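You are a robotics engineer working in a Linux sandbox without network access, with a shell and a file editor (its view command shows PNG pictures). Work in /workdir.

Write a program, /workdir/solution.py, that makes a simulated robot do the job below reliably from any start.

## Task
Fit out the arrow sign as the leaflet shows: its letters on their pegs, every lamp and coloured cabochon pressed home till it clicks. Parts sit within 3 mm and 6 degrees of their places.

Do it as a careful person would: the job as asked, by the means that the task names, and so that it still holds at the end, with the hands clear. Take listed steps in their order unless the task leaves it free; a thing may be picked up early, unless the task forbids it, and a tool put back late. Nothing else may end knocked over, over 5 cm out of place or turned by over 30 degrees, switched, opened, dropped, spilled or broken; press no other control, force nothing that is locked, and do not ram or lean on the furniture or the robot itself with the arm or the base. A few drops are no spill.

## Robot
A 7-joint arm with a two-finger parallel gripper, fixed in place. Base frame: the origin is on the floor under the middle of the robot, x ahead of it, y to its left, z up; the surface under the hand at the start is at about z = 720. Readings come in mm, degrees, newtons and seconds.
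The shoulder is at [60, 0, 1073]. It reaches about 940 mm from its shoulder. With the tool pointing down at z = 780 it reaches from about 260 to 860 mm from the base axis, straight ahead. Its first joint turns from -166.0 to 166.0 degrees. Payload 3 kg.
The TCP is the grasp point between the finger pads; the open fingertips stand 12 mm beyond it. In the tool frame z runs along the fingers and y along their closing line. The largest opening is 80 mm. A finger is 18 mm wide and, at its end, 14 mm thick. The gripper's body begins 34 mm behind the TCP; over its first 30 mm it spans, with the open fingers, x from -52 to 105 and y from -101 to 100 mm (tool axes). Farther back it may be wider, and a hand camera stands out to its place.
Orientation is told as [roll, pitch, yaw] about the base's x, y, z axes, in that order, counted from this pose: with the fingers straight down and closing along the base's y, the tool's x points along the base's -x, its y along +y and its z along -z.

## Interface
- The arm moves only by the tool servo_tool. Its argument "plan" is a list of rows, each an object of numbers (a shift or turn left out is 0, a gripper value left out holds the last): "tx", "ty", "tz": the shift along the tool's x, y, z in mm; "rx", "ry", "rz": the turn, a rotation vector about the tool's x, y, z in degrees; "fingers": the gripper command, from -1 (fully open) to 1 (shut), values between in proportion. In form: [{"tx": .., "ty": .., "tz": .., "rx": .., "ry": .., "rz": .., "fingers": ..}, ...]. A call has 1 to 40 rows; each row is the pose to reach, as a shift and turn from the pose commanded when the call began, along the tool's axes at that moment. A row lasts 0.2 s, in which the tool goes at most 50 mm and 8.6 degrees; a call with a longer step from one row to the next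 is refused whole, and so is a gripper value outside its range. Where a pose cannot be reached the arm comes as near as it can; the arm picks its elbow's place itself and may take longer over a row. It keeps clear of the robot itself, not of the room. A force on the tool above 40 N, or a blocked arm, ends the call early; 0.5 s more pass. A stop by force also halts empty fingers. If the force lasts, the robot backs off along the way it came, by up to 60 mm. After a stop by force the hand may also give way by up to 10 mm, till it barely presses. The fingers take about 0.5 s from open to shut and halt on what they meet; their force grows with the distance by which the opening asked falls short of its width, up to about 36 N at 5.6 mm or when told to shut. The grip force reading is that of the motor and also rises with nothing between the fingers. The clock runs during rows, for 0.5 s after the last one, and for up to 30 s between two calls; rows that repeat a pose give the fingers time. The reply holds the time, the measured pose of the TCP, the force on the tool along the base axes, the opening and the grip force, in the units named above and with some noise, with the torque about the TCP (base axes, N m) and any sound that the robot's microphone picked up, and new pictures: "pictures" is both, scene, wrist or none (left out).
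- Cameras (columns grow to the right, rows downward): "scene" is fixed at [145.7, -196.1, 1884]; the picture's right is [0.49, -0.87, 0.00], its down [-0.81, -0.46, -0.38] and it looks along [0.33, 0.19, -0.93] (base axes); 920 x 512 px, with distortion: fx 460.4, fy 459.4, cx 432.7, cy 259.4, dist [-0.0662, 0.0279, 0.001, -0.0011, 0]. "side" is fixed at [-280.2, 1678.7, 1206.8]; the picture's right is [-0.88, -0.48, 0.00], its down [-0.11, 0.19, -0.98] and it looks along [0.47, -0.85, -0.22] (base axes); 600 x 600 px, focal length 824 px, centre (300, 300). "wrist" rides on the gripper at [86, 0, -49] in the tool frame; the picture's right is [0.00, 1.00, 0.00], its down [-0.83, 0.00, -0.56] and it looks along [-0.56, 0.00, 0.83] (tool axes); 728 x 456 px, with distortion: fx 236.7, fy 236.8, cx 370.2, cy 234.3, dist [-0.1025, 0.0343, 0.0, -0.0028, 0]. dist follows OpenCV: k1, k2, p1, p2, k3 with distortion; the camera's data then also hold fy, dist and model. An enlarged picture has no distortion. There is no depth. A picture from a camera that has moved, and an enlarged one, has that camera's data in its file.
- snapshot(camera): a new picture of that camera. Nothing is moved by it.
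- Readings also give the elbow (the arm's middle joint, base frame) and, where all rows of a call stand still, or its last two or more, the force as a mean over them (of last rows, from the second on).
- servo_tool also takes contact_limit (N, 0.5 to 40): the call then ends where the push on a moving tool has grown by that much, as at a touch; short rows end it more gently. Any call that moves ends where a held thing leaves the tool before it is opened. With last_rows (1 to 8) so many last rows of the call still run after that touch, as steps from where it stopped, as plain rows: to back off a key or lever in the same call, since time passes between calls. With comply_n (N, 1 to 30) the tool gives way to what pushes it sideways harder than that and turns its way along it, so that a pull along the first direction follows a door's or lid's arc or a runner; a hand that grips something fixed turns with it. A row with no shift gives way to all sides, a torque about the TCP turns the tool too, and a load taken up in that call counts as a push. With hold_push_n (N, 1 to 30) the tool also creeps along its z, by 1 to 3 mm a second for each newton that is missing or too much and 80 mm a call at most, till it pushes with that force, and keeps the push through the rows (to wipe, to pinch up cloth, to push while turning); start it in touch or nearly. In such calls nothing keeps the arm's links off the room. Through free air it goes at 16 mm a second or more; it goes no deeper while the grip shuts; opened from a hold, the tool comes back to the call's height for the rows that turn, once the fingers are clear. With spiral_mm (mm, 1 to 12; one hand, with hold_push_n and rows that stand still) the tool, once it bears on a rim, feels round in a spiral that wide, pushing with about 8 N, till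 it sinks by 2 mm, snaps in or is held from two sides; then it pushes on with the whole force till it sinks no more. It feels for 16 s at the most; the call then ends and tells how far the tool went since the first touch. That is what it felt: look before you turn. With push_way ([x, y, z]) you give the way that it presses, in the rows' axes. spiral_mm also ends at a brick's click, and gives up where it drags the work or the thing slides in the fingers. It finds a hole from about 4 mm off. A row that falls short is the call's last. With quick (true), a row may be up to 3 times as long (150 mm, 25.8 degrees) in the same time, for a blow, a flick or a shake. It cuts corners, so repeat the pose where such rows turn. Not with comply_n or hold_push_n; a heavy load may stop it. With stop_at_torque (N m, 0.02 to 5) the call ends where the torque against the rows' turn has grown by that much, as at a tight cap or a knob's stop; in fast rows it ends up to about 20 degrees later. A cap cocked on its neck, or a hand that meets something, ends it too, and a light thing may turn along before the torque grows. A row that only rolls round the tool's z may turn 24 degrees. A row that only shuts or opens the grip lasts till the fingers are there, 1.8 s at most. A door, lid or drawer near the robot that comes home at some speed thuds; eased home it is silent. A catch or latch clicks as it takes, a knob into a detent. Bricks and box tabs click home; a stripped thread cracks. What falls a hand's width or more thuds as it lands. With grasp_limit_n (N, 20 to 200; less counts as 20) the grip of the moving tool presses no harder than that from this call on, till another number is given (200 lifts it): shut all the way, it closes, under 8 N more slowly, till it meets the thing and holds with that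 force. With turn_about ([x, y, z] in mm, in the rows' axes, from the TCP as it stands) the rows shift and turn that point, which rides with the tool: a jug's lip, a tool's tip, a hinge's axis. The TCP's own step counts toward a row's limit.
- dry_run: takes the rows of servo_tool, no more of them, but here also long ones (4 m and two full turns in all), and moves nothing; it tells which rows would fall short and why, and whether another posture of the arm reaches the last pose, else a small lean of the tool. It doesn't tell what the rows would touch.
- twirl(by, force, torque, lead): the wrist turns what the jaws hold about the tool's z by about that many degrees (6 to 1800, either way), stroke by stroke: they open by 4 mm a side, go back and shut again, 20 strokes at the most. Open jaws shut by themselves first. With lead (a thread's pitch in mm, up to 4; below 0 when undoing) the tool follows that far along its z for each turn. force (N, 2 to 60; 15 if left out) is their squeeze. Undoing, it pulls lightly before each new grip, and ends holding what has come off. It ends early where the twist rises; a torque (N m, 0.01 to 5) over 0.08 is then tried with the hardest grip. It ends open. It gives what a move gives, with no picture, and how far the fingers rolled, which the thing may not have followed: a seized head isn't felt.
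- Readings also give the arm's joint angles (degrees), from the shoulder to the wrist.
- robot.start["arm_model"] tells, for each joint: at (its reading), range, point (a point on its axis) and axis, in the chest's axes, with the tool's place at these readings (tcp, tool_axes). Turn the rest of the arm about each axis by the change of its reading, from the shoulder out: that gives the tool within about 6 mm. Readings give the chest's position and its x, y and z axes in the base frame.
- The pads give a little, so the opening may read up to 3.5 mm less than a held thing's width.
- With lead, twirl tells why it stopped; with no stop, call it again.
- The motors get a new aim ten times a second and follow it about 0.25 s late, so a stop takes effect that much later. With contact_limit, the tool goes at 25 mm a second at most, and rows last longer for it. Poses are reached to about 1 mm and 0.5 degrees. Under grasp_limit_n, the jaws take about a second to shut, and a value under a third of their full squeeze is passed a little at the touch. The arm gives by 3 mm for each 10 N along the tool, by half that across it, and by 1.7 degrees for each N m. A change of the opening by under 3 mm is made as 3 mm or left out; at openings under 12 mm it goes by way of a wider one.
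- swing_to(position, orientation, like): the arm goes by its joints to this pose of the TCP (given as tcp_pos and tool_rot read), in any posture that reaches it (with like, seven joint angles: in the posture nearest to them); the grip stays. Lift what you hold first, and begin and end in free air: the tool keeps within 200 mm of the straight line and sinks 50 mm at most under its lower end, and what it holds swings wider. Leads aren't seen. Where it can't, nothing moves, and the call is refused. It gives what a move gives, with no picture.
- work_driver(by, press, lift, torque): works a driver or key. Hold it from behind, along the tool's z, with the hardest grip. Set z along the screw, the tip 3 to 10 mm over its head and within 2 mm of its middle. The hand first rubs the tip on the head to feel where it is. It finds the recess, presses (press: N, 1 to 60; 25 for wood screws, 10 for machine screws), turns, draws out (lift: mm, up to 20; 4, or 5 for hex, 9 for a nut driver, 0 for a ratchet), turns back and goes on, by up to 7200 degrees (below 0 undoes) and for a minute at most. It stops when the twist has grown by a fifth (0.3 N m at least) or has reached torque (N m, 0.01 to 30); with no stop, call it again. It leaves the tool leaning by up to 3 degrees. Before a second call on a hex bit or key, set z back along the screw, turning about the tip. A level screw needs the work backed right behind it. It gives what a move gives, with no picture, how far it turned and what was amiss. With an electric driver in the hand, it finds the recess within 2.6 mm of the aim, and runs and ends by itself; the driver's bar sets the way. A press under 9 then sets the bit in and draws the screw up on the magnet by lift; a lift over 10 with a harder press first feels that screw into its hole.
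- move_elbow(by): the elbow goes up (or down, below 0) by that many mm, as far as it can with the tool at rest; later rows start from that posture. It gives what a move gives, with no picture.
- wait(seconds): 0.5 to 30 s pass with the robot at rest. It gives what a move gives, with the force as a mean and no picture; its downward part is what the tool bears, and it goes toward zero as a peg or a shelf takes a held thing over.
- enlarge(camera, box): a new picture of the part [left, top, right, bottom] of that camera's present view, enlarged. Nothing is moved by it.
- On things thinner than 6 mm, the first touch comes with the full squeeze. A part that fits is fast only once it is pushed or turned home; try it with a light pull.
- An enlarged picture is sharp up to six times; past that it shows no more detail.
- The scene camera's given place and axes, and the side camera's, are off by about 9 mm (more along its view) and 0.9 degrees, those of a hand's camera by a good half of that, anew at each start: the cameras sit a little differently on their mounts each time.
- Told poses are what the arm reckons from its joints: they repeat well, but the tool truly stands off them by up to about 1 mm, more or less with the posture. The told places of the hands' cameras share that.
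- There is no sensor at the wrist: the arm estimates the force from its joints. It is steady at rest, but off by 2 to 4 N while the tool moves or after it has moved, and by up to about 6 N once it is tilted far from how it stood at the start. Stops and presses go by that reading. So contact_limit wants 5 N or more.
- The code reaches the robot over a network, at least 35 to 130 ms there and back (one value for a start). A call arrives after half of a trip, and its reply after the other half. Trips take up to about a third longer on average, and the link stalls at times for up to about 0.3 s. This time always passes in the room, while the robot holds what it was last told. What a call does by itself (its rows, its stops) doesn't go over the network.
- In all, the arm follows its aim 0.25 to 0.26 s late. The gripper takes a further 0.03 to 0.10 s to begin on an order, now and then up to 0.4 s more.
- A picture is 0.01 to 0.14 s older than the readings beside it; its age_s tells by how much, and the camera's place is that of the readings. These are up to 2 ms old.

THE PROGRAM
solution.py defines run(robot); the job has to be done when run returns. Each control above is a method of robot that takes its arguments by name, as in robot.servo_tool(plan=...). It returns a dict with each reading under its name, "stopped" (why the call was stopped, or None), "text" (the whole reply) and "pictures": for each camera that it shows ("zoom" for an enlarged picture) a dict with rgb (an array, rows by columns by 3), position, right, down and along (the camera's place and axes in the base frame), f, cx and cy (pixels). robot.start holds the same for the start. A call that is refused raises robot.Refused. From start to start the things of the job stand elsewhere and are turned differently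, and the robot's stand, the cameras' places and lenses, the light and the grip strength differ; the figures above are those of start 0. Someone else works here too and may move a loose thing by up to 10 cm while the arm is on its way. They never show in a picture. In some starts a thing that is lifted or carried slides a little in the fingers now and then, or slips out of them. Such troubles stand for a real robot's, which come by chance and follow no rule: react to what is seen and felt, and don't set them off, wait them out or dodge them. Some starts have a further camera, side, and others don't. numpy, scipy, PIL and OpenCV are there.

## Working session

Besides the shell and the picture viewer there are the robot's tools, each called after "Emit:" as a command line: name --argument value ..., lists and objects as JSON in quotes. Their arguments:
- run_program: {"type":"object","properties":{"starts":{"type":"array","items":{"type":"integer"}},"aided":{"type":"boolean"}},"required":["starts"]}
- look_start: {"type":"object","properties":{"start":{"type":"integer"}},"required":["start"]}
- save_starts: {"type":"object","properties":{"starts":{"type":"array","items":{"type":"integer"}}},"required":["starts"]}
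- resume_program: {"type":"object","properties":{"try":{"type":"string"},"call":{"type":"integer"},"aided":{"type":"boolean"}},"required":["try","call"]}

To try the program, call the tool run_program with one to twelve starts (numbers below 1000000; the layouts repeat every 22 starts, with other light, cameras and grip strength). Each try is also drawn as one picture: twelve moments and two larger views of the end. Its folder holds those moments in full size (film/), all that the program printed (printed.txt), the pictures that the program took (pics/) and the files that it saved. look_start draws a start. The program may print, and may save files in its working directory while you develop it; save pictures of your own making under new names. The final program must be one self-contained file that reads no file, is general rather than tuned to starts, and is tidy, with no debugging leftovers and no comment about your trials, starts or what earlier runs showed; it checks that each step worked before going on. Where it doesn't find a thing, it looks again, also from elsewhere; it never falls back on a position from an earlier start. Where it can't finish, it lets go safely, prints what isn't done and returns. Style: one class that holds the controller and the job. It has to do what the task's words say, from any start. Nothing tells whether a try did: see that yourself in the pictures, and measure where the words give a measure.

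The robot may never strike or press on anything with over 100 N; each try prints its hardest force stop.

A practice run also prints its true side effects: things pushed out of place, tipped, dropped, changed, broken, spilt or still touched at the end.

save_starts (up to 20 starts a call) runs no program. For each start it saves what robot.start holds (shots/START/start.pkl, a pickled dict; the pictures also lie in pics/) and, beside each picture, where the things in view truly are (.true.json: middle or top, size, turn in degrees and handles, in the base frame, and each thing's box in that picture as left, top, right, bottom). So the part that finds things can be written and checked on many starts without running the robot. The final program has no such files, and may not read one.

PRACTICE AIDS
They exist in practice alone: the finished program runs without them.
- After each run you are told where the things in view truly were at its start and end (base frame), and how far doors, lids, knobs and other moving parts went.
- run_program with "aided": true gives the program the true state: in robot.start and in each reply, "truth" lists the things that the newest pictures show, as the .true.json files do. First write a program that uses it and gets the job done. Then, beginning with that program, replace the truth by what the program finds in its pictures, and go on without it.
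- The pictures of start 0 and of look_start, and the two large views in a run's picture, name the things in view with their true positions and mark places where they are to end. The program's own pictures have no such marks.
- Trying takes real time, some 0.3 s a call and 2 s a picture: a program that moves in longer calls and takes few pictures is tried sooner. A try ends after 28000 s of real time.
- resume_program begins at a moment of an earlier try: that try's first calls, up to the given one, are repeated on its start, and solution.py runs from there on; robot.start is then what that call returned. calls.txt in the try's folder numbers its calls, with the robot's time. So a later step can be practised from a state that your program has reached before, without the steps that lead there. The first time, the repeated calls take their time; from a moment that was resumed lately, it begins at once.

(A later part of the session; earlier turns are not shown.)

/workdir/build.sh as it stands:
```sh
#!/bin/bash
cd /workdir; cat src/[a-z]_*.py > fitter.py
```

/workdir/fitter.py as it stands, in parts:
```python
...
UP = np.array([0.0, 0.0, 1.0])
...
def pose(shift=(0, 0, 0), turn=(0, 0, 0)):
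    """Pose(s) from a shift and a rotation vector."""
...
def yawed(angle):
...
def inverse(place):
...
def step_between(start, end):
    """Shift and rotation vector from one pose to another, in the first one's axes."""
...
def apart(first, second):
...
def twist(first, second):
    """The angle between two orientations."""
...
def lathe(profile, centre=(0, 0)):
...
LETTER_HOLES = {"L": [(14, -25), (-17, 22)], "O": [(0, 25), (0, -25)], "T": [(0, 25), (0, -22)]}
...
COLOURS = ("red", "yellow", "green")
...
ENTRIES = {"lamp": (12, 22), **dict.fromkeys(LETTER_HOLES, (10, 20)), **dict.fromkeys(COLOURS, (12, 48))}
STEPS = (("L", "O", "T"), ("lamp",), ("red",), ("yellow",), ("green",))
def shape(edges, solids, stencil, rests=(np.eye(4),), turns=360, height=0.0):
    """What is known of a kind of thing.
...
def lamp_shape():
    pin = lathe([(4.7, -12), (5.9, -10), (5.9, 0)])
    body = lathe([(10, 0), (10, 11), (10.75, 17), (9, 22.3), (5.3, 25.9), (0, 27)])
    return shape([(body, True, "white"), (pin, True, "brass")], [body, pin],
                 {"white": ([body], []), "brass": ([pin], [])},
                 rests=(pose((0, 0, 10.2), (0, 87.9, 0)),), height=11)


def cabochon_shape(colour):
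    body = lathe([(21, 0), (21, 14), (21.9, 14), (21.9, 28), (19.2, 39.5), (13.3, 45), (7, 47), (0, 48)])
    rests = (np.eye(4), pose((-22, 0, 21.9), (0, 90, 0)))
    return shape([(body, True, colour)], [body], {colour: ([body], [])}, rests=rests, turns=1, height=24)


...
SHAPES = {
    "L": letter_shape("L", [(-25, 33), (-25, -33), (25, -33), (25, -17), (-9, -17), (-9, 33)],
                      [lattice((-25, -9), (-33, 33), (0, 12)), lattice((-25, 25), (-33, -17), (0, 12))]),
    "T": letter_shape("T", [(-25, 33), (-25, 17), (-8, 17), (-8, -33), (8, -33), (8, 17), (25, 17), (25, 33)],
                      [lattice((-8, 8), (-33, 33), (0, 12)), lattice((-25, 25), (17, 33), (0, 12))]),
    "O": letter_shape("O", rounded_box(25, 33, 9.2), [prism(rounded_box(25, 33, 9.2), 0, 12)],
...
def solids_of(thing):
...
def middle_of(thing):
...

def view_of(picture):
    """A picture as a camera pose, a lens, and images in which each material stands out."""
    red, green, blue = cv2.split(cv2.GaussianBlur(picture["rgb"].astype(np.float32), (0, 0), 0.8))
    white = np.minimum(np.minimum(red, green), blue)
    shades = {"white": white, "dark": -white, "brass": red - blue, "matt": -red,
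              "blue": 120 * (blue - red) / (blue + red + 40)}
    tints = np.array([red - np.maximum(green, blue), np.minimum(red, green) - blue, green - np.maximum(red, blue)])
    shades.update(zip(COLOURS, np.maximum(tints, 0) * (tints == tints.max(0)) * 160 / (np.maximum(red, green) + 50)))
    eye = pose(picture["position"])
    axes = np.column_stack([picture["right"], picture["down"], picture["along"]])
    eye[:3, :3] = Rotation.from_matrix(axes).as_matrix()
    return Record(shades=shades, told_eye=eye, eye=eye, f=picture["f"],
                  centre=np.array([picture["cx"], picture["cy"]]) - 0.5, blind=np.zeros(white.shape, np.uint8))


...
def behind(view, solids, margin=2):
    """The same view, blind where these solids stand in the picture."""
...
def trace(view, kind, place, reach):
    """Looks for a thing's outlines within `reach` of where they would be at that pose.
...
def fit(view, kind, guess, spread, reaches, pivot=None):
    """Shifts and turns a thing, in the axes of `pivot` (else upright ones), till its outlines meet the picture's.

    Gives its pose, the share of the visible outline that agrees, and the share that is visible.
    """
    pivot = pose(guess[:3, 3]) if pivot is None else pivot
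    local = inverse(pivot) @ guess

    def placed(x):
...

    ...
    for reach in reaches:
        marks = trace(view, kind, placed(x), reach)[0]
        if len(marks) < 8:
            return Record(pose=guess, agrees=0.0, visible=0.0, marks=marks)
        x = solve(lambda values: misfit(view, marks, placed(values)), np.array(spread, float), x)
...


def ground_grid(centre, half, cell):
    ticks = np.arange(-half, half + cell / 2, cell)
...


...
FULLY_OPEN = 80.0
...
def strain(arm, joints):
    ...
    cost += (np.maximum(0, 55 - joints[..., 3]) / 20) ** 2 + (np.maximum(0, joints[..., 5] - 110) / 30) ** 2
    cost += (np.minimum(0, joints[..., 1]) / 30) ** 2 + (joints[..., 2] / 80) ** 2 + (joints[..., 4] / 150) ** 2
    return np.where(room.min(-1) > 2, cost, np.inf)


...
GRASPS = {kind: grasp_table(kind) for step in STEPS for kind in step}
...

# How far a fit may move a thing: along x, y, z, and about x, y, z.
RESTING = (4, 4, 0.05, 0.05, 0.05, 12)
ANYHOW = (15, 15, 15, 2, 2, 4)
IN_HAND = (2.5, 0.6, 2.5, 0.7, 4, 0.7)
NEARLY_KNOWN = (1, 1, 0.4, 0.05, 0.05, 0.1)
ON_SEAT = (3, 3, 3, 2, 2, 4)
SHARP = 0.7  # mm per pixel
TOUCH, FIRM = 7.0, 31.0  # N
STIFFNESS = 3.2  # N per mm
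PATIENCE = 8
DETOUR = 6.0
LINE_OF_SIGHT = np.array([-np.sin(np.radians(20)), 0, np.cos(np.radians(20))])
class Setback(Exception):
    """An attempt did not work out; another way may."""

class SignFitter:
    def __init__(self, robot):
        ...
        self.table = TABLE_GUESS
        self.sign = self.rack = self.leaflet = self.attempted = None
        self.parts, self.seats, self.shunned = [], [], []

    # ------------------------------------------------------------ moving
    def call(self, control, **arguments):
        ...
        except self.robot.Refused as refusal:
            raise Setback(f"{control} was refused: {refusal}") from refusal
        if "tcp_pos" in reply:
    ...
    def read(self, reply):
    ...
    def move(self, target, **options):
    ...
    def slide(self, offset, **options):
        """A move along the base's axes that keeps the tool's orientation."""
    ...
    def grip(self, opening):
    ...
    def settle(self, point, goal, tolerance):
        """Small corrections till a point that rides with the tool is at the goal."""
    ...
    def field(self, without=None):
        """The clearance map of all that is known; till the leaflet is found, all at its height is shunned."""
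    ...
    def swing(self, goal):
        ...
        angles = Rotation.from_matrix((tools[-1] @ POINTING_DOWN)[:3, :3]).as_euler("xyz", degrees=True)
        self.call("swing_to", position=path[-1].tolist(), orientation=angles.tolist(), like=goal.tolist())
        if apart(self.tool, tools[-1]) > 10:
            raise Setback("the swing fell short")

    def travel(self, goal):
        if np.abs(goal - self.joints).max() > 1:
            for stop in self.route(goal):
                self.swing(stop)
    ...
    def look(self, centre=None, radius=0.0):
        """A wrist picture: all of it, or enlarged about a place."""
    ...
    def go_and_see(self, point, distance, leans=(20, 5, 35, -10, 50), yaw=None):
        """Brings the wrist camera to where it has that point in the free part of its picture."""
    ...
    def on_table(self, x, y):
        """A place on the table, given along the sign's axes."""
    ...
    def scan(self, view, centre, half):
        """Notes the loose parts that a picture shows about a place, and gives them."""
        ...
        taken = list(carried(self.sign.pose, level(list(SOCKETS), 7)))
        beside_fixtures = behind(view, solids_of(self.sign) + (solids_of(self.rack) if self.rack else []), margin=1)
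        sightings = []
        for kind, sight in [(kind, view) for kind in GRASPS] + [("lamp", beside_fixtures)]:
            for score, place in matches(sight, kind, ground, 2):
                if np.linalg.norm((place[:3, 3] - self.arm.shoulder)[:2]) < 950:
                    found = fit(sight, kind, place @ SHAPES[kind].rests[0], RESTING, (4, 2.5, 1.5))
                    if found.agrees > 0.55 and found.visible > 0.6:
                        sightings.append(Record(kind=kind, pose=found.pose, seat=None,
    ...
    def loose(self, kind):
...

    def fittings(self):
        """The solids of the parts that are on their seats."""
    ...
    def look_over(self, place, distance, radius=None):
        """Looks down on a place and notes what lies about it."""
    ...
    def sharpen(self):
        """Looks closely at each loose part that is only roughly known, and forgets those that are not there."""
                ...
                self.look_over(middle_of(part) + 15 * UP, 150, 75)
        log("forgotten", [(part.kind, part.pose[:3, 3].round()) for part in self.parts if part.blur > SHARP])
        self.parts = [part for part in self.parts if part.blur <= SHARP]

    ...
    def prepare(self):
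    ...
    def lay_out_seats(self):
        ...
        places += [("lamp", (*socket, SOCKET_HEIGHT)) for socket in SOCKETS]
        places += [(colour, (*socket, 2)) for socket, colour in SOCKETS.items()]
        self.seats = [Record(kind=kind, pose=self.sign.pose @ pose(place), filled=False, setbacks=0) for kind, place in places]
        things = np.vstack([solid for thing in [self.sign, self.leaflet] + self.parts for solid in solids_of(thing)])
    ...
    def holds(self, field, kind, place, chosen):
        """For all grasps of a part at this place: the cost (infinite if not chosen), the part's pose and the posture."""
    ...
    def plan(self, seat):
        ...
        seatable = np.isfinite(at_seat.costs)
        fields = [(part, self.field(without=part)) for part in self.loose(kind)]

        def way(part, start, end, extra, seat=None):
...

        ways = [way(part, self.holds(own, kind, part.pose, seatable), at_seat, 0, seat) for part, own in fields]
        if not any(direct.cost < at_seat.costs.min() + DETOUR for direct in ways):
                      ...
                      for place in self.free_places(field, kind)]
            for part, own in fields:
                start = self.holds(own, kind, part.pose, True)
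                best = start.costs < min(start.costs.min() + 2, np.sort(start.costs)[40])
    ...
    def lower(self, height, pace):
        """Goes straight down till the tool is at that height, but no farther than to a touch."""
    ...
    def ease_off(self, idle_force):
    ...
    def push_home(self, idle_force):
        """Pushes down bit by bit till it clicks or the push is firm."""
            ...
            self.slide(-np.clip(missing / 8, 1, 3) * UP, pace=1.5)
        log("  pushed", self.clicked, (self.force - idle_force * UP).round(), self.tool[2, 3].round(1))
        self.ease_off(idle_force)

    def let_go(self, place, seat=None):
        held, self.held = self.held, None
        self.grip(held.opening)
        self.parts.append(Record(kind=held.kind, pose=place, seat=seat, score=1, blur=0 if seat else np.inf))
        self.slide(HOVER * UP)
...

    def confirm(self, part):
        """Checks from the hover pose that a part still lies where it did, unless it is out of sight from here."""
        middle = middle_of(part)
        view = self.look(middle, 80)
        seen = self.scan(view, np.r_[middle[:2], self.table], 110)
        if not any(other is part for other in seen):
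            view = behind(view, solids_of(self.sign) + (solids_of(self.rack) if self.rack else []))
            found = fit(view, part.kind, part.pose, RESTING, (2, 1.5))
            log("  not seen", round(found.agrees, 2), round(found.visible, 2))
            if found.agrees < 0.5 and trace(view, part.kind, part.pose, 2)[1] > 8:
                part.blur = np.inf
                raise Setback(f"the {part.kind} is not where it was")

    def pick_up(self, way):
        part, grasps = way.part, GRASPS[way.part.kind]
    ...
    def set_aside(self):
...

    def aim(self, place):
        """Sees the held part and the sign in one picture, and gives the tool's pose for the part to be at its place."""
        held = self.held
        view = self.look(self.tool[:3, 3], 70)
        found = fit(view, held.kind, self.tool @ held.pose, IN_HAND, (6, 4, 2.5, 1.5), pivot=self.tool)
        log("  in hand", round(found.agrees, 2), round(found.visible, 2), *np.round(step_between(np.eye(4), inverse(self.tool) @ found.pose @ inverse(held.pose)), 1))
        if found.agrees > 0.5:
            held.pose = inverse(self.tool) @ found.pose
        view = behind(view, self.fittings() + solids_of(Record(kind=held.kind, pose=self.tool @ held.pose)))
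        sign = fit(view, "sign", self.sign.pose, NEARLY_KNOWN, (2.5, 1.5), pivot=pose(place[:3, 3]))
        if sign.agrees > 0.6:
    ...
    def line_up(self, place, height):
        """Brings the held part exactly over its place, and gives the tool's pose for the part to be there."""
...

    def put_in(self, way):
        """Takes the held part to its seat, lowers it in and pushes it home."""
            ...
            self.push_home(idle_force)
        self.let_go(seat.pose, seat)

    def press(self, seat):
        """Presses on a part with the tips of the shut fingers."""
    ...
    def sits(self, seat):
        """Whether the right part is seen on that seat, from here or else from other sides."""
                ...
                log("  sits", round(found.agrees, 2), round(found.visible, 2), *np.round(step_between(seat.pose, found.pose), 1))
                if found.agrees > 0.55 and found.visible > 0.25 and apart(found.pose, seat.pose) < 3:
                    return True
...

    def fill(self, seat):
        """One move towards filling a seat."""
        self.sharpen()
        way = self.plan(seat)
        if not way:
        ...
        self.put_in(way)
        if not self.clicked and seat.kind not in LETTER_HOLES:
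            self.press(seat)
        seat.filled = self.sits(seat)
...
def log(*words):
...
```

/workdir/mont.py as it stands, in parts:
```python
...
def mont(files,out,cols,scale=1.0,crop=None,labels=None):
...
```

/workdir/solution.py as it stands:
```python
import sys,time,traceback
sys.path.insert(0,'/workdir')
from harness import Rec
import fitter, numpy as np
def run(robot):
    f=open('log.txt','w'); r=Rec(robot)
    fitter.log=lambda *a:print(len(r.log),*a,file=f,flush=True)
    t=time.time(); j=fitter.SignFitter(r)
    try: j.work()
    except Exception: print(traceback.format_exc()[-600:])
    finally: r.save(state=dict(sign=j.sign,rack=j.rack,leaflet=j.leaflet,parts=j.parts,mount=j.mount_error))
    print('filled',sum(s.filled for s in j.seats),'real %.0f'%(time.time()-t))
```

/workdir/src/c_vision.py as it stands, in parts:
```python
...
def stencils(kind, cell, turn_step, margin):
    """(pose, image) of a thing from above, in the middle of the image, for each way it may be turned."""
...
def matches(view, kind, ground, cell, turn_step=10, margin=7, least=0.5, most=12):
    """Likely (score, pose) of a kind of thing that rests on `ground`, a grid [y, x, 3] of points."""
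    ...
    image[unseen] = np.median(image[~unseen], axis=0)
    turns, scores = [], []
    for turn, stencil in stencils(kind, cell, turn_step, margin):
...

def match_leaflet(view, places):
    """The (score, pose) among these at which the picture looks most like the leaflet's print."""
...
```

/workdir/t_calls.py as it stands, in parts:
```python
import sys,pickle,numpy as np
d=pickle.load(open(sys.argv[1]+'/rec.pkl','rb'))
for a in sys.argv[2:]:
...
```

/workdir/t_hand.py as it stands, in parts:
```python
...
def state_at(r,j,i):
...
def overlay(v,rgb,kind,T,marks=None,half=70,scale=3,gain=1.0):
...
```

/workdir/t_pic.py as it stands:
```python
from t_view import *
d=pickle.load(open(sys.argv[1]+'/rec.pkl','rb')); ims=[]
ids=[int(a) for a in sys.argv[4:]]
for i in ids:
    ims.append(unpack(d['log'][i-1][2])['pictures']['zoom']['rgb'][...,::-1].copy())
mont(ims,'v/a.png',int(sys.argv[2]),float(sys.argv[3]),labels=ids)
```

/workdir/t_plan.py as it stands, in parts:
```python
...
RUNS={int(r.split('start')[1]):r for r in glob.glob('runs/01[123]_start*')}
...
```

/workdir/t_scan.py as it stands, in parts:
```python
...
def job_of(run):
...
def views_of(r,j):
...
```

View /workdir/v/a.png

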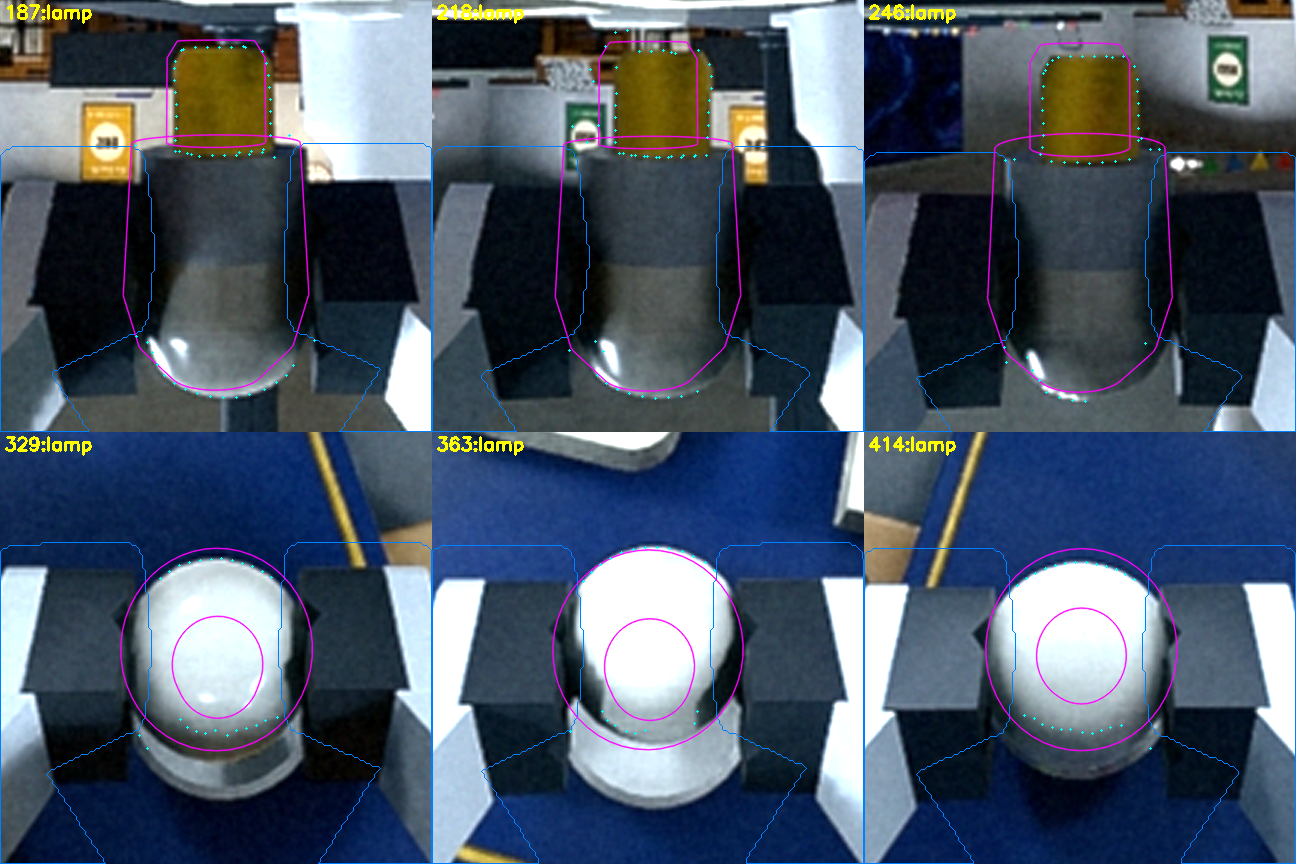

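```bash
cd /workdir && cp -r src src_v1 && python3 - <<'EOF'
import re
def sub(path, old, new, count=1):
    s=open(path).read()
    assert s.count(old)>=1, (path, old)
    open(path,'w').write(s.replace(old,new,count))
B,C,D,E,F,G=[f'src/{n}.py' for n in ('b_kit','c_vision','d_arm','e_job','f_plan','g_handle')]
sub(B,"lathe([(4.7, -12), (5.9, -10), (5.9, 0)])","lathe([(4.4, -12), (5.5, -10.5), (5.5, 0)])")
sub(B,"(10.75, 17), (9, 22.3)","(10.5, 17), (8.9, 22.3)")
sub(B,"[(21, 0), (21, 14), (21.9, 14), (21.9, 28), (19.2, 39.5), (13.3, 45), (7, 47), (0, 48)]",
      "[(21, 0), (21.9, 14), (22, 28), (21, 34), (19.2, 39.5), (15.5, 43.5), (11.8, 46.3), (3, 48.6)]")
sub(C,'''        marks = trace(view, kind, placed(x), reach)[0]
        if len(marks) < 8:
            return Record(pose=guess, agrees=0.0, visible=0.0, marks=marks)''','''        marks, in_sight, total = trace(view, kind, placed(x), reach)
        if len(marks) < 8:
            return Record(pose=guess, agrees=0.0, visible=in_sight / total, marks=marks)''')
sub(D,'''    cost += (np.minimum(0, joints[..., 1]) / 30) ** 2 + (joints[..., 2] / 80) ** 2 + (joints[..., 4] / 150) ** 2''',
'''    cost += (np.maximum(0, joints[..., 3] - 148) / 9) ** 2 + (np.minimum(0, joints[..., 1]) / 30) ** 2
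    cost += (joints[..., 2] / 65) ** 2 + (joints[..., 4] / 130) ** 2''')
sub(E,'''        self.call("swing_to", position=path[-1].tolist(), orientation=angles.tolist(), like=goal.tolist())
        if apart(self.tool, tools[-1]) > 10:
            raise Setback("the swing fell short")''','''        try:
            self.call("swing_to", position=path[-1].tolist(), orientation=angles.tolist(), like=goal.tolist())
        except Refusal:
            log("SERVO instead of swing", self.joints.round(), goal.round())
            all(self.move(tool) for tool in tools[1:])
        if apart(self.tool, tools[-1]) > 10 or twist(self.tool, tools[-1]) > 6:
            raise Setback("the swing fell short")''')
sub(E,'''class SignFitter:''','''class Refusal(Setback):
    """The robot would not do what it was asked."""


class SignFitter:''')
sub(E,'raise Setback(f"{control} was refused','raise Refusal(f"{control} was refused')
sub(E,'''        self.sign = self.rack = self.leaflet = self.attempted = None
''','''        self.sign = self.rack = self.leaflet = self.attempted = None
        self.upset = False
''')
sub(E,'''                    found = fit(sight, kind, place @ SHAPES[kind].rests[0], RESTING, (4, 2.5, 1.5))
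''','''                    found = fit_resting(sight, kind, place)
''')
sub(E,'''        log("forgotten", [(part.kind, part.pose[:3, 3].round()) for part in self.parts if part.blur > SHARP])
''','''        for part in self.parts:
            part.blur > SHARP and log("forgotten", part.kind, part.pose[:3, 3].round())
''')
s=open(E).read()
consts=s[s.index('# How far a fit may move'):s.index('SHARP = 0.7')]
open(E,'w').write(s.replace(consts,''))
sub(C,'''
def view_of(picture):''','\n'+consts+'''

def view_of(picture):''')
sub(C,'''def ground_grid(''','''def fit_resting(view, kind, place):
    """The fit of a part at about this place; where its usual way to lie fits badly, the others are tried."""
    usual, *others = SHAPES[kind].rests
    best = fit(view, kind, place @ usual, RESTING, (4, 2.5, 1.5))
    if best.agrees < 0.8:
        for rest, angle in itertools.product(others, range(0, 360, 45)):
            found = fit(view, kind, place @ yawed(angle) @ rest, RESTING, (7, 5, 3, 1.5))
            if found.agrees > max(best.agrees, 0.75):
                best = found
    return best


def ground_grid(''')
sub(F,'(*socket, 2))','(*socket, 0.5))')
sub(F,'filled=False, setbacks=0)','filled=False, setbacks=0, suspect=False)')
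sub(F,'''        fields = [(part, self.field(without=part)) for part in self.loose(kind)]
''','')
sub(F,'''        ways = [way(part, self.holds(own, kind, part.pose, seatable), at_seat, 0, seat) for part, own in fields]''',
'''        ways = [way(part, self.holds(self.field(without=part), kind, part.pose, seatable), at_seat, 0, seat)
                for part in self.loose(kind)]''')
sub(F,'''            for part, own in fields:
                start = self.holds(own, kind, part.pose, True)''','''            for part in self.loose(kind):
                start = self.holds(self.field(without=part), kind, part.pose, True)''')
s=open(G).read()
def between(a,b,new):
    global s
    i,j=s.index(a),s.index(b)
    s=s[:i]+new+s[j:]
between('    def confirm(','    def pick_up(','''    def confirm(self, part):
        """Checks from the hover pose that a part still lies where it did, unless it is out of sight from here."""
        view = behind(self.look(middle_of(part), 60), self.fittings())
        for sight in (view, behind(view, self.fixtures())):
            found = fit(sight, part.kind, part.pose, RESTING, (2.5, 1.5))
            if found.agrees > 0.6 and found.visible > 0.6:
                part.pose = found.pose
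                return
        log("  not seen", round(found.agrees, 2), round(found.visible, 2))
        if found.agrees < 0.45 and found.visible > 0.3:
            part.blur = np.inf
            raise Setback(f"the {part.kind} is not where it was")

''')
between('    def aim(','        view = behind(view, self.fittings() + solids_of(Record','''    def aim(self, place):
        """Sees the held part and the sign in one picture, and gives the tool's pose for the part to be at its place."""
        held = self.held
        view = self.look(self.tool[:3, 3], 70)
        if held.kind != "lamp":
            found = fit(view, held.kind, self.tool @ held.pose, IN_HAND, (6, 4, 2.5, 1.5), pivot=self.tool)
            log("  in hand", round(found.agrees, 2), *np.round(step_between(np.eye(4), inverse(self.tool) @ found.pose @ inverse(held.pose)), 1))
            if found.agrees > 0.5:
                held.pose = inverse(self.tool) @ found.pose
''')
between('    def put_in(','    def press(','''    def feel_for_hole(self, reach):
        """Bears lightly on the rim and circles till the held part sinks in."""
        down = -UP @ self.tool[:3, :3]
        reply = self.call("servo_tool", plan=[{}] * 3, hold_push_n=FEELING, spiral_mm=reach, push_way=down.tolist())
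        log("  spiral", reply["stopped"], self.force.round())

    def put_in(self, way):
        """Takes the held part to its seat, lowers it in and pushes it home."""
        seat, (entry, height) = way.seat, ENTRIES[way.kind]
        self.attempted = way.end.pose @ GRASPS[way.kind].tools[way.grasp]
        self.travel(way.end.joints)
        self.clicked, seat.suspect = False, True
        for reach in (4, 7):
            home = self.line_up(way.end.pose, height)
            if height > entry + 15:
                self.lower(home[2, 3] + entry + 6, pace=5)
                self.settle((0, 0, 0), home[:3, 3] + (entry + 6) * UP, 0.3)
            idle_force = self.force[2]
            self.lower(home[2, 3] - 0.5, pace=1.5)
            log("  lowered", (self.tool[:3, 3] - home[:3, 3]).round(1), self.clicked, self.width)
            if entry - 7 < self.tool[2, 3] - home[2, 3] < entry + 9:
                self.feel_for_hole(reach)
                log("  felt", (self.tool[:3, 3] - home[:3, 3]).round(1), self.clicked, self.width)
            if self.clicked or self.tool[2, 3] - home[2, 3] < entry - 5:
                break
            self.slide((home[2, 3] + height - self.tool[2, 3]) * UP, pace=10)
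        else:
            seat.suspect = False
            raise Setback(f"the {way.kind} does not go in")
        if way.kind not in LETTER_HOLES:
            self.push_home(idle_force)
        self.ease_off(idle_force)
        self.let_go(seat.pose, seat)

''')
s=s.replace('''        log("  pushed", self.clicked, (self.force - idle_force * UP).round(), self.tool[2, 3].round(1))
        self.ease_off(idle_force)
''','''        log("  pushed", self.clicked, (self.force - idle_force * UP).round(), self.tool[2, 3].round(1))
''')
s=s.replace('found.visible > 0.25 and apart','found.visible > 0.2 and apart')
between('    def fill(','        self.sharpen()\n','''    def finish(self, seat):
        """Sees whether a part that has not been heard to click is on its seat, and if so presses it home."""
        if self.sits(seat):
            self.parts = [part for part in self.parts if part.seat or apart(part.pose, seat.pose) > 10]
            if seat.kind not in LETTER_HOLES:
                self.press(seat)
            self.note_filled(seat)
        seat.suspect = False

    def note_filled(self, seat):
        seat.filled = True
        self.parts.append(Record(kind=seat.kind, pose=seat.pose, seat=seat, score=1, blur=0))

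    def fill(self, seat):
        """One move towards filling a seat."""
''')
s=s[:s.index('        if not self.clicked and seat.kind not in LETTER_HOLES:\n            self.press')]+'''        if self.clicked:
            self.parts.pop()
            return self.note_filled(seat)
        self.finish(seat)
        if not seat.filled:
            raise Setback(f"the {seat.kind} is not on its seat")

    def recover(self):
        """Gets the hand clear and empty, and looks at what has become of the place."""
        place = np.r_[self.tool[:2, 3], self.table]
        if self.attempted is not None:
            self.shunned.append(self.attempted)
        self.attempted = None
        if self.tool[2, 3] < self.table + 140:
            self.slide((self.table + 140 - self.tool[2, 3]) * UP, pace=20)
        if self.held:
            self.set_aside()
        self.grip(FULLY_OPEN)
        self.look_over(place, 260, 170)
        for seat in self.seats:
            if seat.suspect and not seat.filled:
                self.finish(seat)
        self.upset = False

    def work(self):
        self.prepare()
        for step in STEPS:
            seats = [seat for seat in self.seats if seat.kind in step]
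            while not all(seat.filled for seat in seats):
                seat = min((seat for seat in seats if not seat.filled), key=lambda seat: int(seat.setbacks))
                if seat.setbacks >= PATIENCE:
                    raise Setback(f"a {seat.kind} could not be fitted")
                try:
                    self.recover() if self.upset else self.fill(seat)
                except Setback as setback:
                    log("SETBACK", setback)
                    seat.setbacks += 1
                    self.upset = True
        self.go_and_see(self.on_table(176, 0), 350)
'''
s=s.replace('def let_go(self, place, seat=None):','def let_go(self, place):').replace('seat=seat, score=1, blur=0 if seat else np.inf))','seat=None, score=1, blur=np.inf))').replace('self.let_go(seat.pose, seat)','self.let_go(seat.pose)')
open(G,'w').write(s)
sub(E,'TOUCH, FIRM = 7.0, 31.0','TOUCH, FEELING, FIRM = 7.0, 10.0, 31.0')
sub(E,'PATIENCE = 8','PATIENCE = 5')
sub(E,'''    def fittings(self):''','''    def fixtures(self):
        return [solid for thing in (self.sign, self.rack) if thing for solid in solids_of(thing)]

    def fittings(self):''')
sub(E,'behind(view, solids_of(self.sign) + (solids_of(self.rack) if self.rack else []), margin=1)','behind(view, self.fixtures(), margin=1)')
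EOF
cat > harness.py <<'EOF'
import pickle,time,traceback,sys,cv2,numpy as np
def pack(r):
    if isinstance(r,str): return r
    r=dict(r); r['pictures']={k:dict(p,rgb=cv2.imencode('.png',p['rgb'])[1]) for k,p in (r.get('pictures') or {}).items()}; return r
class Rec:
    """records all replies for offline replay, as a stream"""
    def __init__(s,robot):
        s._r=robot; s.start=robot.start; s.Refused=robot.Refused; s.n=0; s.f=open('rec.pkl','wb'); s.save(start=pack(s.start))
    def __getattr__(s,k):
        def f(**kw):
            s.n+=1
            try: r=getattr(s._r,k)(**kw)
            except s.Refused as e: pickle.dump((k,kw,'REFUSED '+str(e)),s.f); raise
            pickle.dump((k,kw,pack(r)),s.f); return r
        return f
    def save(s,**extra): pickle.dump(extra,s.f); s.f.flush()
def load(run):
    d=dict(log=[]); f=open(run+'/rec.pkl','rb')
    while True:
        try: x=pickle.load(f)
        except (EOFError,pickle.UnpicklingError): return d
        d.update(x) if isinstance(x,dict) else d['log'].append(x)
def unpack(r):
    if isinstance(r,str): return r
    r=dict(r); r['pictures']={k:dict(p,rgb=cv2.imdecode(p['rgb'],1)) for k,p in r['pictures'].items()}; return r
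class End(BaseException): pass
class Replay:
    class Refused(Exception): pass
    def __init__(s,run):
        s.d=load(run); s.start=unpack(s.d['start']); s.i=0
    def __getattr__(s,k):
        def f(**kw):
            if s.i>=len(s.d['log']): raise End('end')
            k2,kw2,r=s.d['log'][s.i]
            if k2!=k: raise End(f'diverged at {s.i}: {k} vs {k2}')
            s.i+=1
            if isinstance(r,str): raise s.Refused(r)
            return unpack(r)
        return f
EOF
sed -i "s#d=pickle.load(open(sys.argv\[1\]+'/rec.pkl','rb'))#from harness import load; d=load(sys.argv[1])#" t_calls.py t_pic.py
cat > dev_full.py <<'EOF'
import sys,time,traceback,resource
sys.path.insert(0,'/workdir')
from harness import Rec
import fitter, numpy as np
def run(robot):
    f=open('log.txt','w'); r=Rec(robot)
    fitter.log=lambda *a:print(r.n,*a,file=f,flush=True)
    t=time.time(); j=fitter.SignFitter(r)
    try: j.work()
    except Exception: print(traceback.format_exc()[-400:])
    finally: r.save(state=dict(sign=j.sign,rack=j.rack,leaflet=j.leaflet,parts=j.parts,mount=j.mount_error))
    print('filled',sum(s.filled for s in j.seats),'real %.0f cpu %.0f mem %.0f'%(time.time()-t,time.process_time(),resource.getrusage(0).ru_maxrss/1e3))
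EOF
./build.sh && cp dev_full.py solution.py && cat > t_x.py <<'EOF'
from t_hand import *
r,j=job_of('runs/014_start0'); j.lay_out_seats()
pics=[i+1 for i,(k,kw,rep) in enumerate(r.d['log']) if k=='enlarge' and i>660 and i<735]
for i in pics:
    v,rgb=state_at(r,j,i); j.parts=[]; t=time.time()
    seen=j.scan(v,j.on_table(480,40),250)
    print(i,'%.1f'%(time.time()-t),[(p.kind,(inverse(j.sign.pose)@p.pose)[:3,3].round().tolist(),p.pose[:3,2].round(2).tolist(),round(float(p.score),2)) for p in seen if p.kind in COLOURS])
EOF
python3 t_x.py
```

```text
666 3.0 [('green', [418.0, 174.0, -30.0], [-0.0, -0.0, 1.0], 0.81), ('yellow', [400.0, -77.0, -30.0], [0.0, 0.0, 1.0], 0.7), ('yellow', [480.0, 44.0, -8.0], [-0.57, -0.82, -0.0], 0.68)]
668 2.8 [('yellow', [400.0, -77.0, -30.0], [0.0, 0.0, 1.0], 0.82), ('green', [484.0, -89.0, -30.0], [-0.0, -0.0, 1.0], 0.63)]
681 2.7 []
689 2.9 []
701 0.0 []
703 2.5 []
705 2.6 []
707 3.1 []
709 3.3 [('green', [417.0, 175.0, -30.0], [0.0, -0.0, 1.0], 0.79)]
711 3.4 [('green', [484.0, -89.0, -30.0], [0.0, 0.0, 1.0], 0.97), ('green', [417.0, 176.0, -30.0], [-0.0, -0.0, 1.0], 0.62)]
713 3.0 []
715 3.7 []
718 1.6 []
720 3.3 []
722 3.0 []
724 3.0 []
726 3.1 [('green', [417.0, 175.0, -30.0], [0.0, -0.0, 1.0], 0.83)]
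728 2.9 [('green', [485.0, -89.0, -30.0], [0.0, -0.0, 1.0], 0.89)]
730 2.9 []
732 3.0 []
735 1.4 []
```

```bash
cd /workdir && cat > t_x.py <<'EOF'
from t_hand import *
r,j=job_of('runs/014_start0'); j.lay_out_seats()
v,rgb=state_at(r,j,666); T=[p for p in j.scan(v,j.on_table(480,40),100) if p.kind=='yellow' and p.pose[2,2]<.5][0].pose
ims=[overlay(v,rgb,'yellow',T,trace(v,'yellow',T,2)[0],50,4)]
for i in (709,711,726):
    v,rgb=state_at(r,j,i)
    ms=matches(v,'yellow',ground_grid(j.on_table(480,40),60,2),2)
    for sc,place in ms:
        print(i,sc,(inverse(j.sign.pose)@place)[:3,3].round(),round(fit(v,'yellow',place,RESTING,(4,2.5,1.5)).agrees,2),[round(fit(v,'yellow',place@yawed(a)@SHAPES['yellow'].rests[1],RESTING,(7,5,3,1.5)).agrees,2) for a in range(0,360,45)], fit(v,'yellow',T,RESTING,(3,1.5)).agrees)
    ims.append(overlay(v,rgb,'yellow',T,trace(v,'yellow',T,2)[0],25,8))
mont(ims,'v/a.png',4)
import cProfile,pstats
cProfile.run('j.scan(v,j.on_table(480,40),250)','/tmp/p'); pstats.Stats('/tmp/p').sort_stats('tottime').print_stats(5)
EOF
python3 t_x.py | grep -v "^$" | cut -c1-200
```

```text
709 0.78108776 [500.  30. -30.] 0.43 [np.float64(0.16), np.float64(0.47), np.float64(0.23), np.float64(0.16), np.float64(0.53), np.float64(0.68), np.float64(0.42), np.float64(0.45)] 0.967741935483871
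711 0.80489373 [498.  30. -30.] 0.41 [np.float64(0.32), np.float64(0.4), np.float64(0.32), np.float64(0.32), np.float64(0.4), np.float64(0.6), np.float64(0.44), np.float64(0.48)] 0.8
726 0.7904143 [500.  30. -30.] 0.5 [np.float64(0.14), np.float64(0.5), np.float64(0.33), np.float64(0.25), np.float64(0.46), np.float64(0.75), np.float64(0.5), np.float64(0.39)] 0.9642857142857143
Thu Dec 24 14:57:38 2026    /tmp/p
         257712 function calls (257418 primitive calls) in 3.651 seconds
   Ordered by: internal time
   List reduced from 194 to 5 due to restriction <5>
   ncalls  tottime  percall  cumtime  percall filename:lineno(function)
      330    2.745    0.008    2.745    0.008 {matchTemplate}
        8    0.094    0.012    3.021    0.378 /workdir/fitter.py:291(matches)
     3327    0.087    0.000    0.087    0.000 /workdir/fitter.py:239(project)
      242    0.068    0.000    0.209    0.001 /workdir/fitter.py:335(trace)
      189    0.061    0.000    0.386    0.002 /workdir/fitter.py:380(solve)
```

View /workdir/v/a.png

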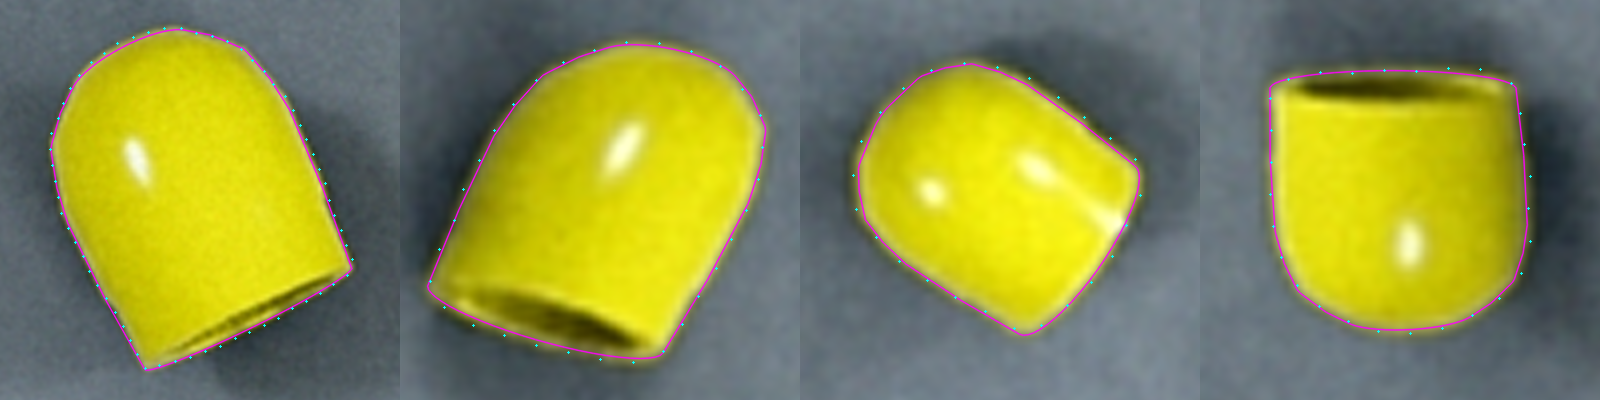

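```bash
cd /workdir && cat > ed.py <<'EOF'
def sub(path, old, new, count=1):
    s=open(path).read()
    assert s.count(old)>=1, (path, old)
    open(path,'w').write(s.replace(old,new,count))
def between(path,a,b,new):
    s=open(path).read(); i=s.index(a); j=s.index(b,i) if b else len(s)
    open(path,'w').write(s[:i]+new+s[j:])
A,B,C,D,E,F,G,Z=[f'/workdir/src/{n}.py' for n in ('a_geometry','b_kit','c_vision','d_arm','e_job','f_plan','g_handle','z_run')]
EOF
python3 - <<'EOF'
from ed import *
between(C,'    turns, scores = [], []','def match_leaflet','''    turned = stencils(kind, cell, turn_step, margin)

    def window(stencil):
        rows, columns = stencil.shape[0] // 2, stencil.shape[1] // 2
        return cv2.copyMakeBorder(image, rows, rows, columns, columns, cv2.BORDER_REPLICATE)

    scores = np.array([cv2.matchTemplate(window(stencil), stencil, cv2.TM_CCOEFF_NORMED) for _, stencil in turned])
    best = scores.max(0) * ~unseen
    found = []
    for y, x in np.argwhere((best >= cv2.dilate(best, np.ones((9, 9)))) & (best > least) & (image.std() > 1)):
        turn, stencil = turned[scores[:, y, x].argmax()]
        pattern = stencil - stencil.mean((0, 1))
        contrast = np.sum(window(stencil)[y:y + len(stencil), x:x + stencil.shape[1]] * pattern) / np.sum(pattern ** 2)
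        if contrast > 18:
            found.append((best[y, x], pose(ground[y, x]) @ turn))
    return sorted(found, key=lambda match: -match[0])[:most]


''')
sub(C,'''range(0, 360, 45)):
            found = fit(view, kind, place @ yawed(angle) @ rest, RESTING, (7, 5, 3, 1.5))''','''range(0, 360, 40)):
            found = fit(view, kind, place @ yawed(angle) @ rest, TUMBLED, (8, 6, 4, 2.5, 1.5), pivot=place)''')
sub(C,'ANYHOW =','TUMBLED = (10, 10, 0.05, 0.05, 0.05, 40)\nANYHOW =')
sub(E,'''        for kind, sight in [(kind, view) for kind in GRASPS] + [("lamp", beside_fixtures)]:
''','''        for kind, sight in [(kind, view) for kind in GRASPS] + [("lamp", beside_fixtures)]:
            if self.seats and all(seat.filled for seat in self.seats if seat.kind == kind):
                continue
''')
EOF
./build.sh; cat > t_x.py <<'EOF'
from t_hand import *
r,j=job_of('runs/014_start0'); j.lay_out_seats()
for i in (666,709,711,726,728):
    v,rgb=state_at(r,j,i); j.parts=[]; t=time.time()
    seen=j.scan(v,j.on_table(480,40),250)
    print(i,'%.1f'%(time.time()-t),[(p.kind,(inverse(j.sign.pose)@p.pose)[:3,3].round().tolist(),p.pose[:3,2].round(2).tolist(),round(float(p.score),2)) for p in seen if p.kind in COLOURS])
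EOF
python3 t_x.py
cat > t_survey.py <<'EOF'
from t_plan import *
for n in map(int,sys.argv[1:]):
    r,j=job_of(RUNS[n]); old=r.d['state']['parts']; t=time.time(); k=0
    vs=list(views_of(r,j))
    for i,v,rgb in vs[5:]:
        c=v.eye[:3,3]+v.eye[:3,2]*0; 
        d=(r.d['log'][i][1]['box']); full=d[2]-d[0]>700
        T=j.tool; 
        rep=[x for x in r.d['log'][:i] if not isinstance(x[2],str) and 'tcp_pos' in x[2]][-1][2]; j.read(rep)
        ray=j.tool[:3,:3]@LINE_OF_SIGHT; c=v.eye[:3,3]+ray*(j.table-v.eye[2,3])/ray[2]
        j.scan(v,c,342 if full else 150)
    sharp=[p for p in j.parts if p.blur<=SHARP]
    print(n,'%.0fs'%(time.time()-t),len(vs),'sharp',{k:sum(p.kind==k for p in sharp) for k in GRASPS}.values(),'rough',[(p.kind,round(p.score,2)) for p in j.parts if p.blur>SHARP],'lying',sum(p.kind in COLOURS and p.pose[2,2]<.5 for p in j.parts),
      'maxdiff',max(min([apart(p.pose,q.pose) for q in old if q.kind==p.kind]+[99]) for p in sharp).round(1),flush=True)
EOF
(python3 t_survey.py 1 2 3 4 5 6 7 8 9 10 > o1.txt 2>&1 &  python3 t_survey.py 11 12 13 14 15 16 17 18 19 20 > o2.txt 2>&1; wait); cat o1.txt o2.txt | sed 's/np.float64//g; s/dict_values//'
```

```text
Traceback (most recent call last):
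  File "/workdir/t_survey.py", line 11, in <module>
    j.scan(v,c,342 if full else 150)
    ~~~~~~^^^^^^^^^^^^^^^^^^^^^^^^^^
  File "/workdir/fitter.py", line 909, in scan
    for score, place in matches(sight, kind, ground, 2):
                        ~~~~~~~^^^^^^^^^^^^^^^^^^^^^^^^
  File "/workdir/fitter.py", line 315, in matches
    contrast = np.sum(window(stencil)[y:y + len(stencil), x:x + stencil.shape[1]] * pattern) / np.sum(pattern ** 2)
                      ~~~~~~~~~~~~~~~~~~~~~~~~~~~~~~~~~~~~~~~~~~~~~~~~~~~~~~~~~~~~^~~~~~~~~
ValueError: operands could not be broadcast together with shapes (49,51) (49,51,1) 
Traceback (most recent call last):
  File "/workdir/t_survey.py", line 11, in <module>
    j.scan(v,c,342 if full else 150)
    ~~~~~~^^^^^^^^^^^^^^^^^^^^^^^^^^
  File "/workdir/fitter.py", line 909, in scan
    for score, place in matches(sight, kind, ground, 2):
                        ~~~~~~~^^^^^^^^^^^^^^^^^^^^^^^^
  File "/workdir/fitter.py", line 315, in matches
    contrast = np.sum(window(stencil)[y:y + len(stencil), x:x + stencil.shape[1]] * pattern) / np.sum(pattern ** 2)
                      ~~~~~~~~~~~~~~~~~~~~~~~~~~~~~~~~~~~~~~~~~~~~~~~~~~~~~~~~~~~~^~~~~~~~~
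ValueError: operands could not be broadcast together with shapes (41,33) (41,33,1) Traceback (most recent call last):
  File "/workdir/t_x.py", line 5, in <module>
    seen=j.scan(v,j.on_table(480,40),250)
  File "/workdir/fitter.py", line 909, in scan
    for score, place in matches(sight, kind, ground, 2):
                        ~~~~~~~^^^^^^^^^^^^^^^^^^^^^^^^
  File "/workdir/fitter.py", line 315, in matches
    contrast = np.sum(window(stencil)[y:y + len(stencil), x:x + stencil.shape[1]] * pattern) / np.sum(pattern ** 2)
                      ~~~~~~~~~~~~~~~~~~~~~~~~~~~~~~~~~~~~~~~~~~~~~~~~~~~~~~~~~~~~^~~~~~~~~
ValueError: operands could not be broadcast together with shapes (39,45) (39,45,1) 
```

```bash
cd /workdir && python3 - <<'EOF'
from ed import *
sub(C,'''        return cv2.copyMakeBorder(image, rows, rows, columns, columns, cv2.BORDER_REPLICATE)
''','''        return np.pad(image, ((rows, rows), (columns, columns), (0, 0)), "edge")
''')
sub(C," & (image.std() > 1))",")")
sub(C,'''    for y, x in np.argwhere((best >= cv2.dilate(best, np.ones((9, 9)))) & (best > least)):
''','''    for y, x in np.argwhere((best > cv2.dilate(best, NEIGHBOURS)) & (best > least)):
''')
sub(C,'''ON_SEAT = (3, 3, 3, 2, 2, 4)
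''','''ON_SEAT = (3, 3, 3, 2, 2, 4)
NEIGHBOURS = np.pad([[0]], 4, constant_values=1).astype(np.uint8)
''')
EOF
./build.sh; python3 t_x.py; (python3 t_survey.py 1 2 3 4 5 6 7 8 9 10 > o1.txt 2>&1 &  python3 t_survey.py 11 12 13 14 15 16 17 18 19 20 > o2.txt 2>&1; wait); cat o1.txt o2.txt | sed 's/np.float64//g; s/dict_values//'
```

```text
666 2.0 [('green', [418.0, 174.0, -30.0], [-0.0, -0.0, 1.0], 0.81), ('yellow', [400.0, -77.0, -30.0], [0.0, 0.0, 1.0], 0.7), ('yellow', [480.0, 44.0, -8.0], [-0.55, -0.83, -0.0], 0.68)]
709 1.9 [('green', [417.0, 175.0, -30.0], [0.0, -0.0, 1.0], 0.79), ('yellow', [480.0, 44.0, -8.0], [-0.57, -0.82, -0.0], 0.73)]
711 1.7 [('green', [484.0, -89.0, -30.0], [0.0, 0.0, 1.0], 0.97), ('green', [417.0, 176.0, -30.0], [-0.0, -0.0, 1.0], 0.62), ('yellow', [480.0, 43.0, -8.0], [-0.53, -0.85, 0.0], 0.61)]
726 2.1 [('green', [417.0, 175.0, -30.0], [0.0, -0.0, 1.0], 0.83), ('yellow', [480.0, 44.0, -8.0], [-0.58, -0.82, -0.0], 0.76)]
728 1.8 [('green', [485.0, -89.0, -30.0], [0.0, -0.0, 1.0], 0.89), ('yellow', [480.0, 44.0, -8.0], [-0.54, -0.84, 0.0], 0.63)]
Traceback (most recent call last):
  File "/workdir/t_survey.py", line 14, in <module>
    'maxdiff',max(min([apart(p.pose,q.pose) for q in old if q.kind==p.kind]+[99]) for p in sharp).round(1),flush=True)
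              ~~~^^^^^^^^^^^^^^^^^^^^^^^^^^^^^^^^^^^^^^^^^^^^^^^^^^^^^^^^^^^^^^^^^^^^^^^^^^^^^^^^
ValueError: max() iterable argument is empty
Traceback (most recent call last):
  File "/workdir/t_survey.py", line 14, in <module>
    'maxdiff',max(min([apart(p.pose,q.pose) for q in old if q.kind==p.kind]+[99]) for p in sharp).round(1),flush=True)
              ~~~^^^^^^^^^^^^^^^^^^^^^^^^^^^^^^^^^^^^^^^^^^^^^^^^^^^^^^^^^^^^^^^^^^^^^^^^^^^^^^^^
ValueError: max() iterable argument is empty
```

```bash
cd /workdir && sed -i 's/sharp=\[p for p in j.parts if p.blur<=SHARP\]/sharp=j.parts/; s/for p in j.parts if p.blur>SHARP\]/for p in j.parts if p.score<0.35]/' t_survey.py && (python3 t_survey.py 1 2 3 4 5 6 7 8 9 10 > o1.txt 2>&1 &  python3 t_survey.py 11 12 13 14 15 16 17 18 19 20 > o2.txt 2>&1; wait); cat o1.txt o2.txt | sed 's/np.float64//g; s/dict_values//'
```

```text
1 21s 13 sharp ([1, 2, 1, 8, 3, 3, 2]) rough [] lying 0 maxdiff 2.4
2 19s 12 sharp ([1, 2, 1, 8, 3, 3, 2]) rough [] lying 0 maxdiff 1.8
3 22s 14 sharp ([1, 2, 1, 8, 3, 3, 2]) rough [] lying 0 maxdiff 2.3
4 20s 14 sharp ([1, 2, 1, 8, 3, 3, 2]) rough [] lying 0 maxdiff 1.9
5 17s 12 sharp ([1, 2, 1, 8, 3, 3, 2]) rough [] lying 0 maxdiff 2.3
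6 22s 14 sharp ([1, 2, 1, 8, 3, 3, 2]) rough [] lying 0 maxdiff 1.4
7 17s 12 sharp ([1, 2, 1, 8, 3, 3, 2]) rough [] lying 0 maxdiff 2.0
8 18s 12 sharp ([1, 2, 1, 8, 3, 3, 2]) rough [] lying 0 maxdiff 2.2
9 19s 12 sharp ([1, 2, 1, 8, 3, 3, 2]) rough [] lying 1 maxdiff 27.8
10 18s 12 sharp ([1, 2, 1, 8, 3, 3, 2]) rough [] lying 0 maxdiff 2.2
11 20s 12 sharp ([1, 2, 1, 8, 3, 3, 2]) rough [] lying 0 maxdiff 1.8
12 20s 12 sharp ([1, 2, 1, 8, 3, 3, 2]) rough [] lying 0 maxdiff 2.5
13 20s 14 sharp ([1, 2, 1, 8, 3, 3, 2]) rough [] lying 0 maxdiff 1.3
14 21s 14 sharp ([1, 2, 1, 8, 3, 3, 2]) rough [] lying 0 maxdiff 1.6
15 18s 12 sharp ([1, 2, 1, 8, 3, 3, 2]) rough [] lying 0 maxdiff 1.6
16 18s 12 sharp ([1, 2, 1, 8, 3, 3, 2]) rough [] lying 0 maxdiff 2.1
17 19s 12 sharp ([1, 2, 1, 8, 3, 3, 2]) rough [] lying 0 maxdiff 2.2
18 17s 12 sharp ([1, 2, 1, 8, 3, 3, 2]) rough [] lying 0 maxdiff 2.4
19 19s 12 sharp ([1, 2, 1, 8, 3, 3, 2]) rough [] lying 0 maxdiff 1.9
20 19s 12 sharp ([1, 2, 1, 8, 3, 3, 2]) rough [] lying 0 maxdiff 2.2
```

```bash
cd /workdir && python3 - <<'EOF'
from ed import *
between(C,'    usual, *others','def ground_grid','''    usual, *others = SHAPES[kind].rests
    best = fit(view, kind, place @ usual, RESTING, (4, 2.5, 1.5))
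    needed = max(0.72, best.agrees + 0.2)
    for rest, angle in itertools.product(others, range(0, 360, 40) if needed < 1 else ()):
        found = fit(view, kind, place @ yawed(angle) @ rest, TUMBLED, (8, 6, 4, 2.5, 1.5), pivot=place)
        if found.agrees > needed:
            best, needed = found, found.agrees
    return best


''')
EOF
./build.sh; python3 t_survey.py 9; python3 -m pyflakes fitter.py 2>&1 | head; free -m
```

```text
9 18s 12 sharp dict_values([1, 2, 1, 8, 3, 3, 2]) rough [] lying 1 maxdiff 27.4
python3.13: No module named pyflakes
               total        used        free      shared  buff/cache   available
Mem:            3984         333        3370          13         503        3651
Swap:              0           0           0
```

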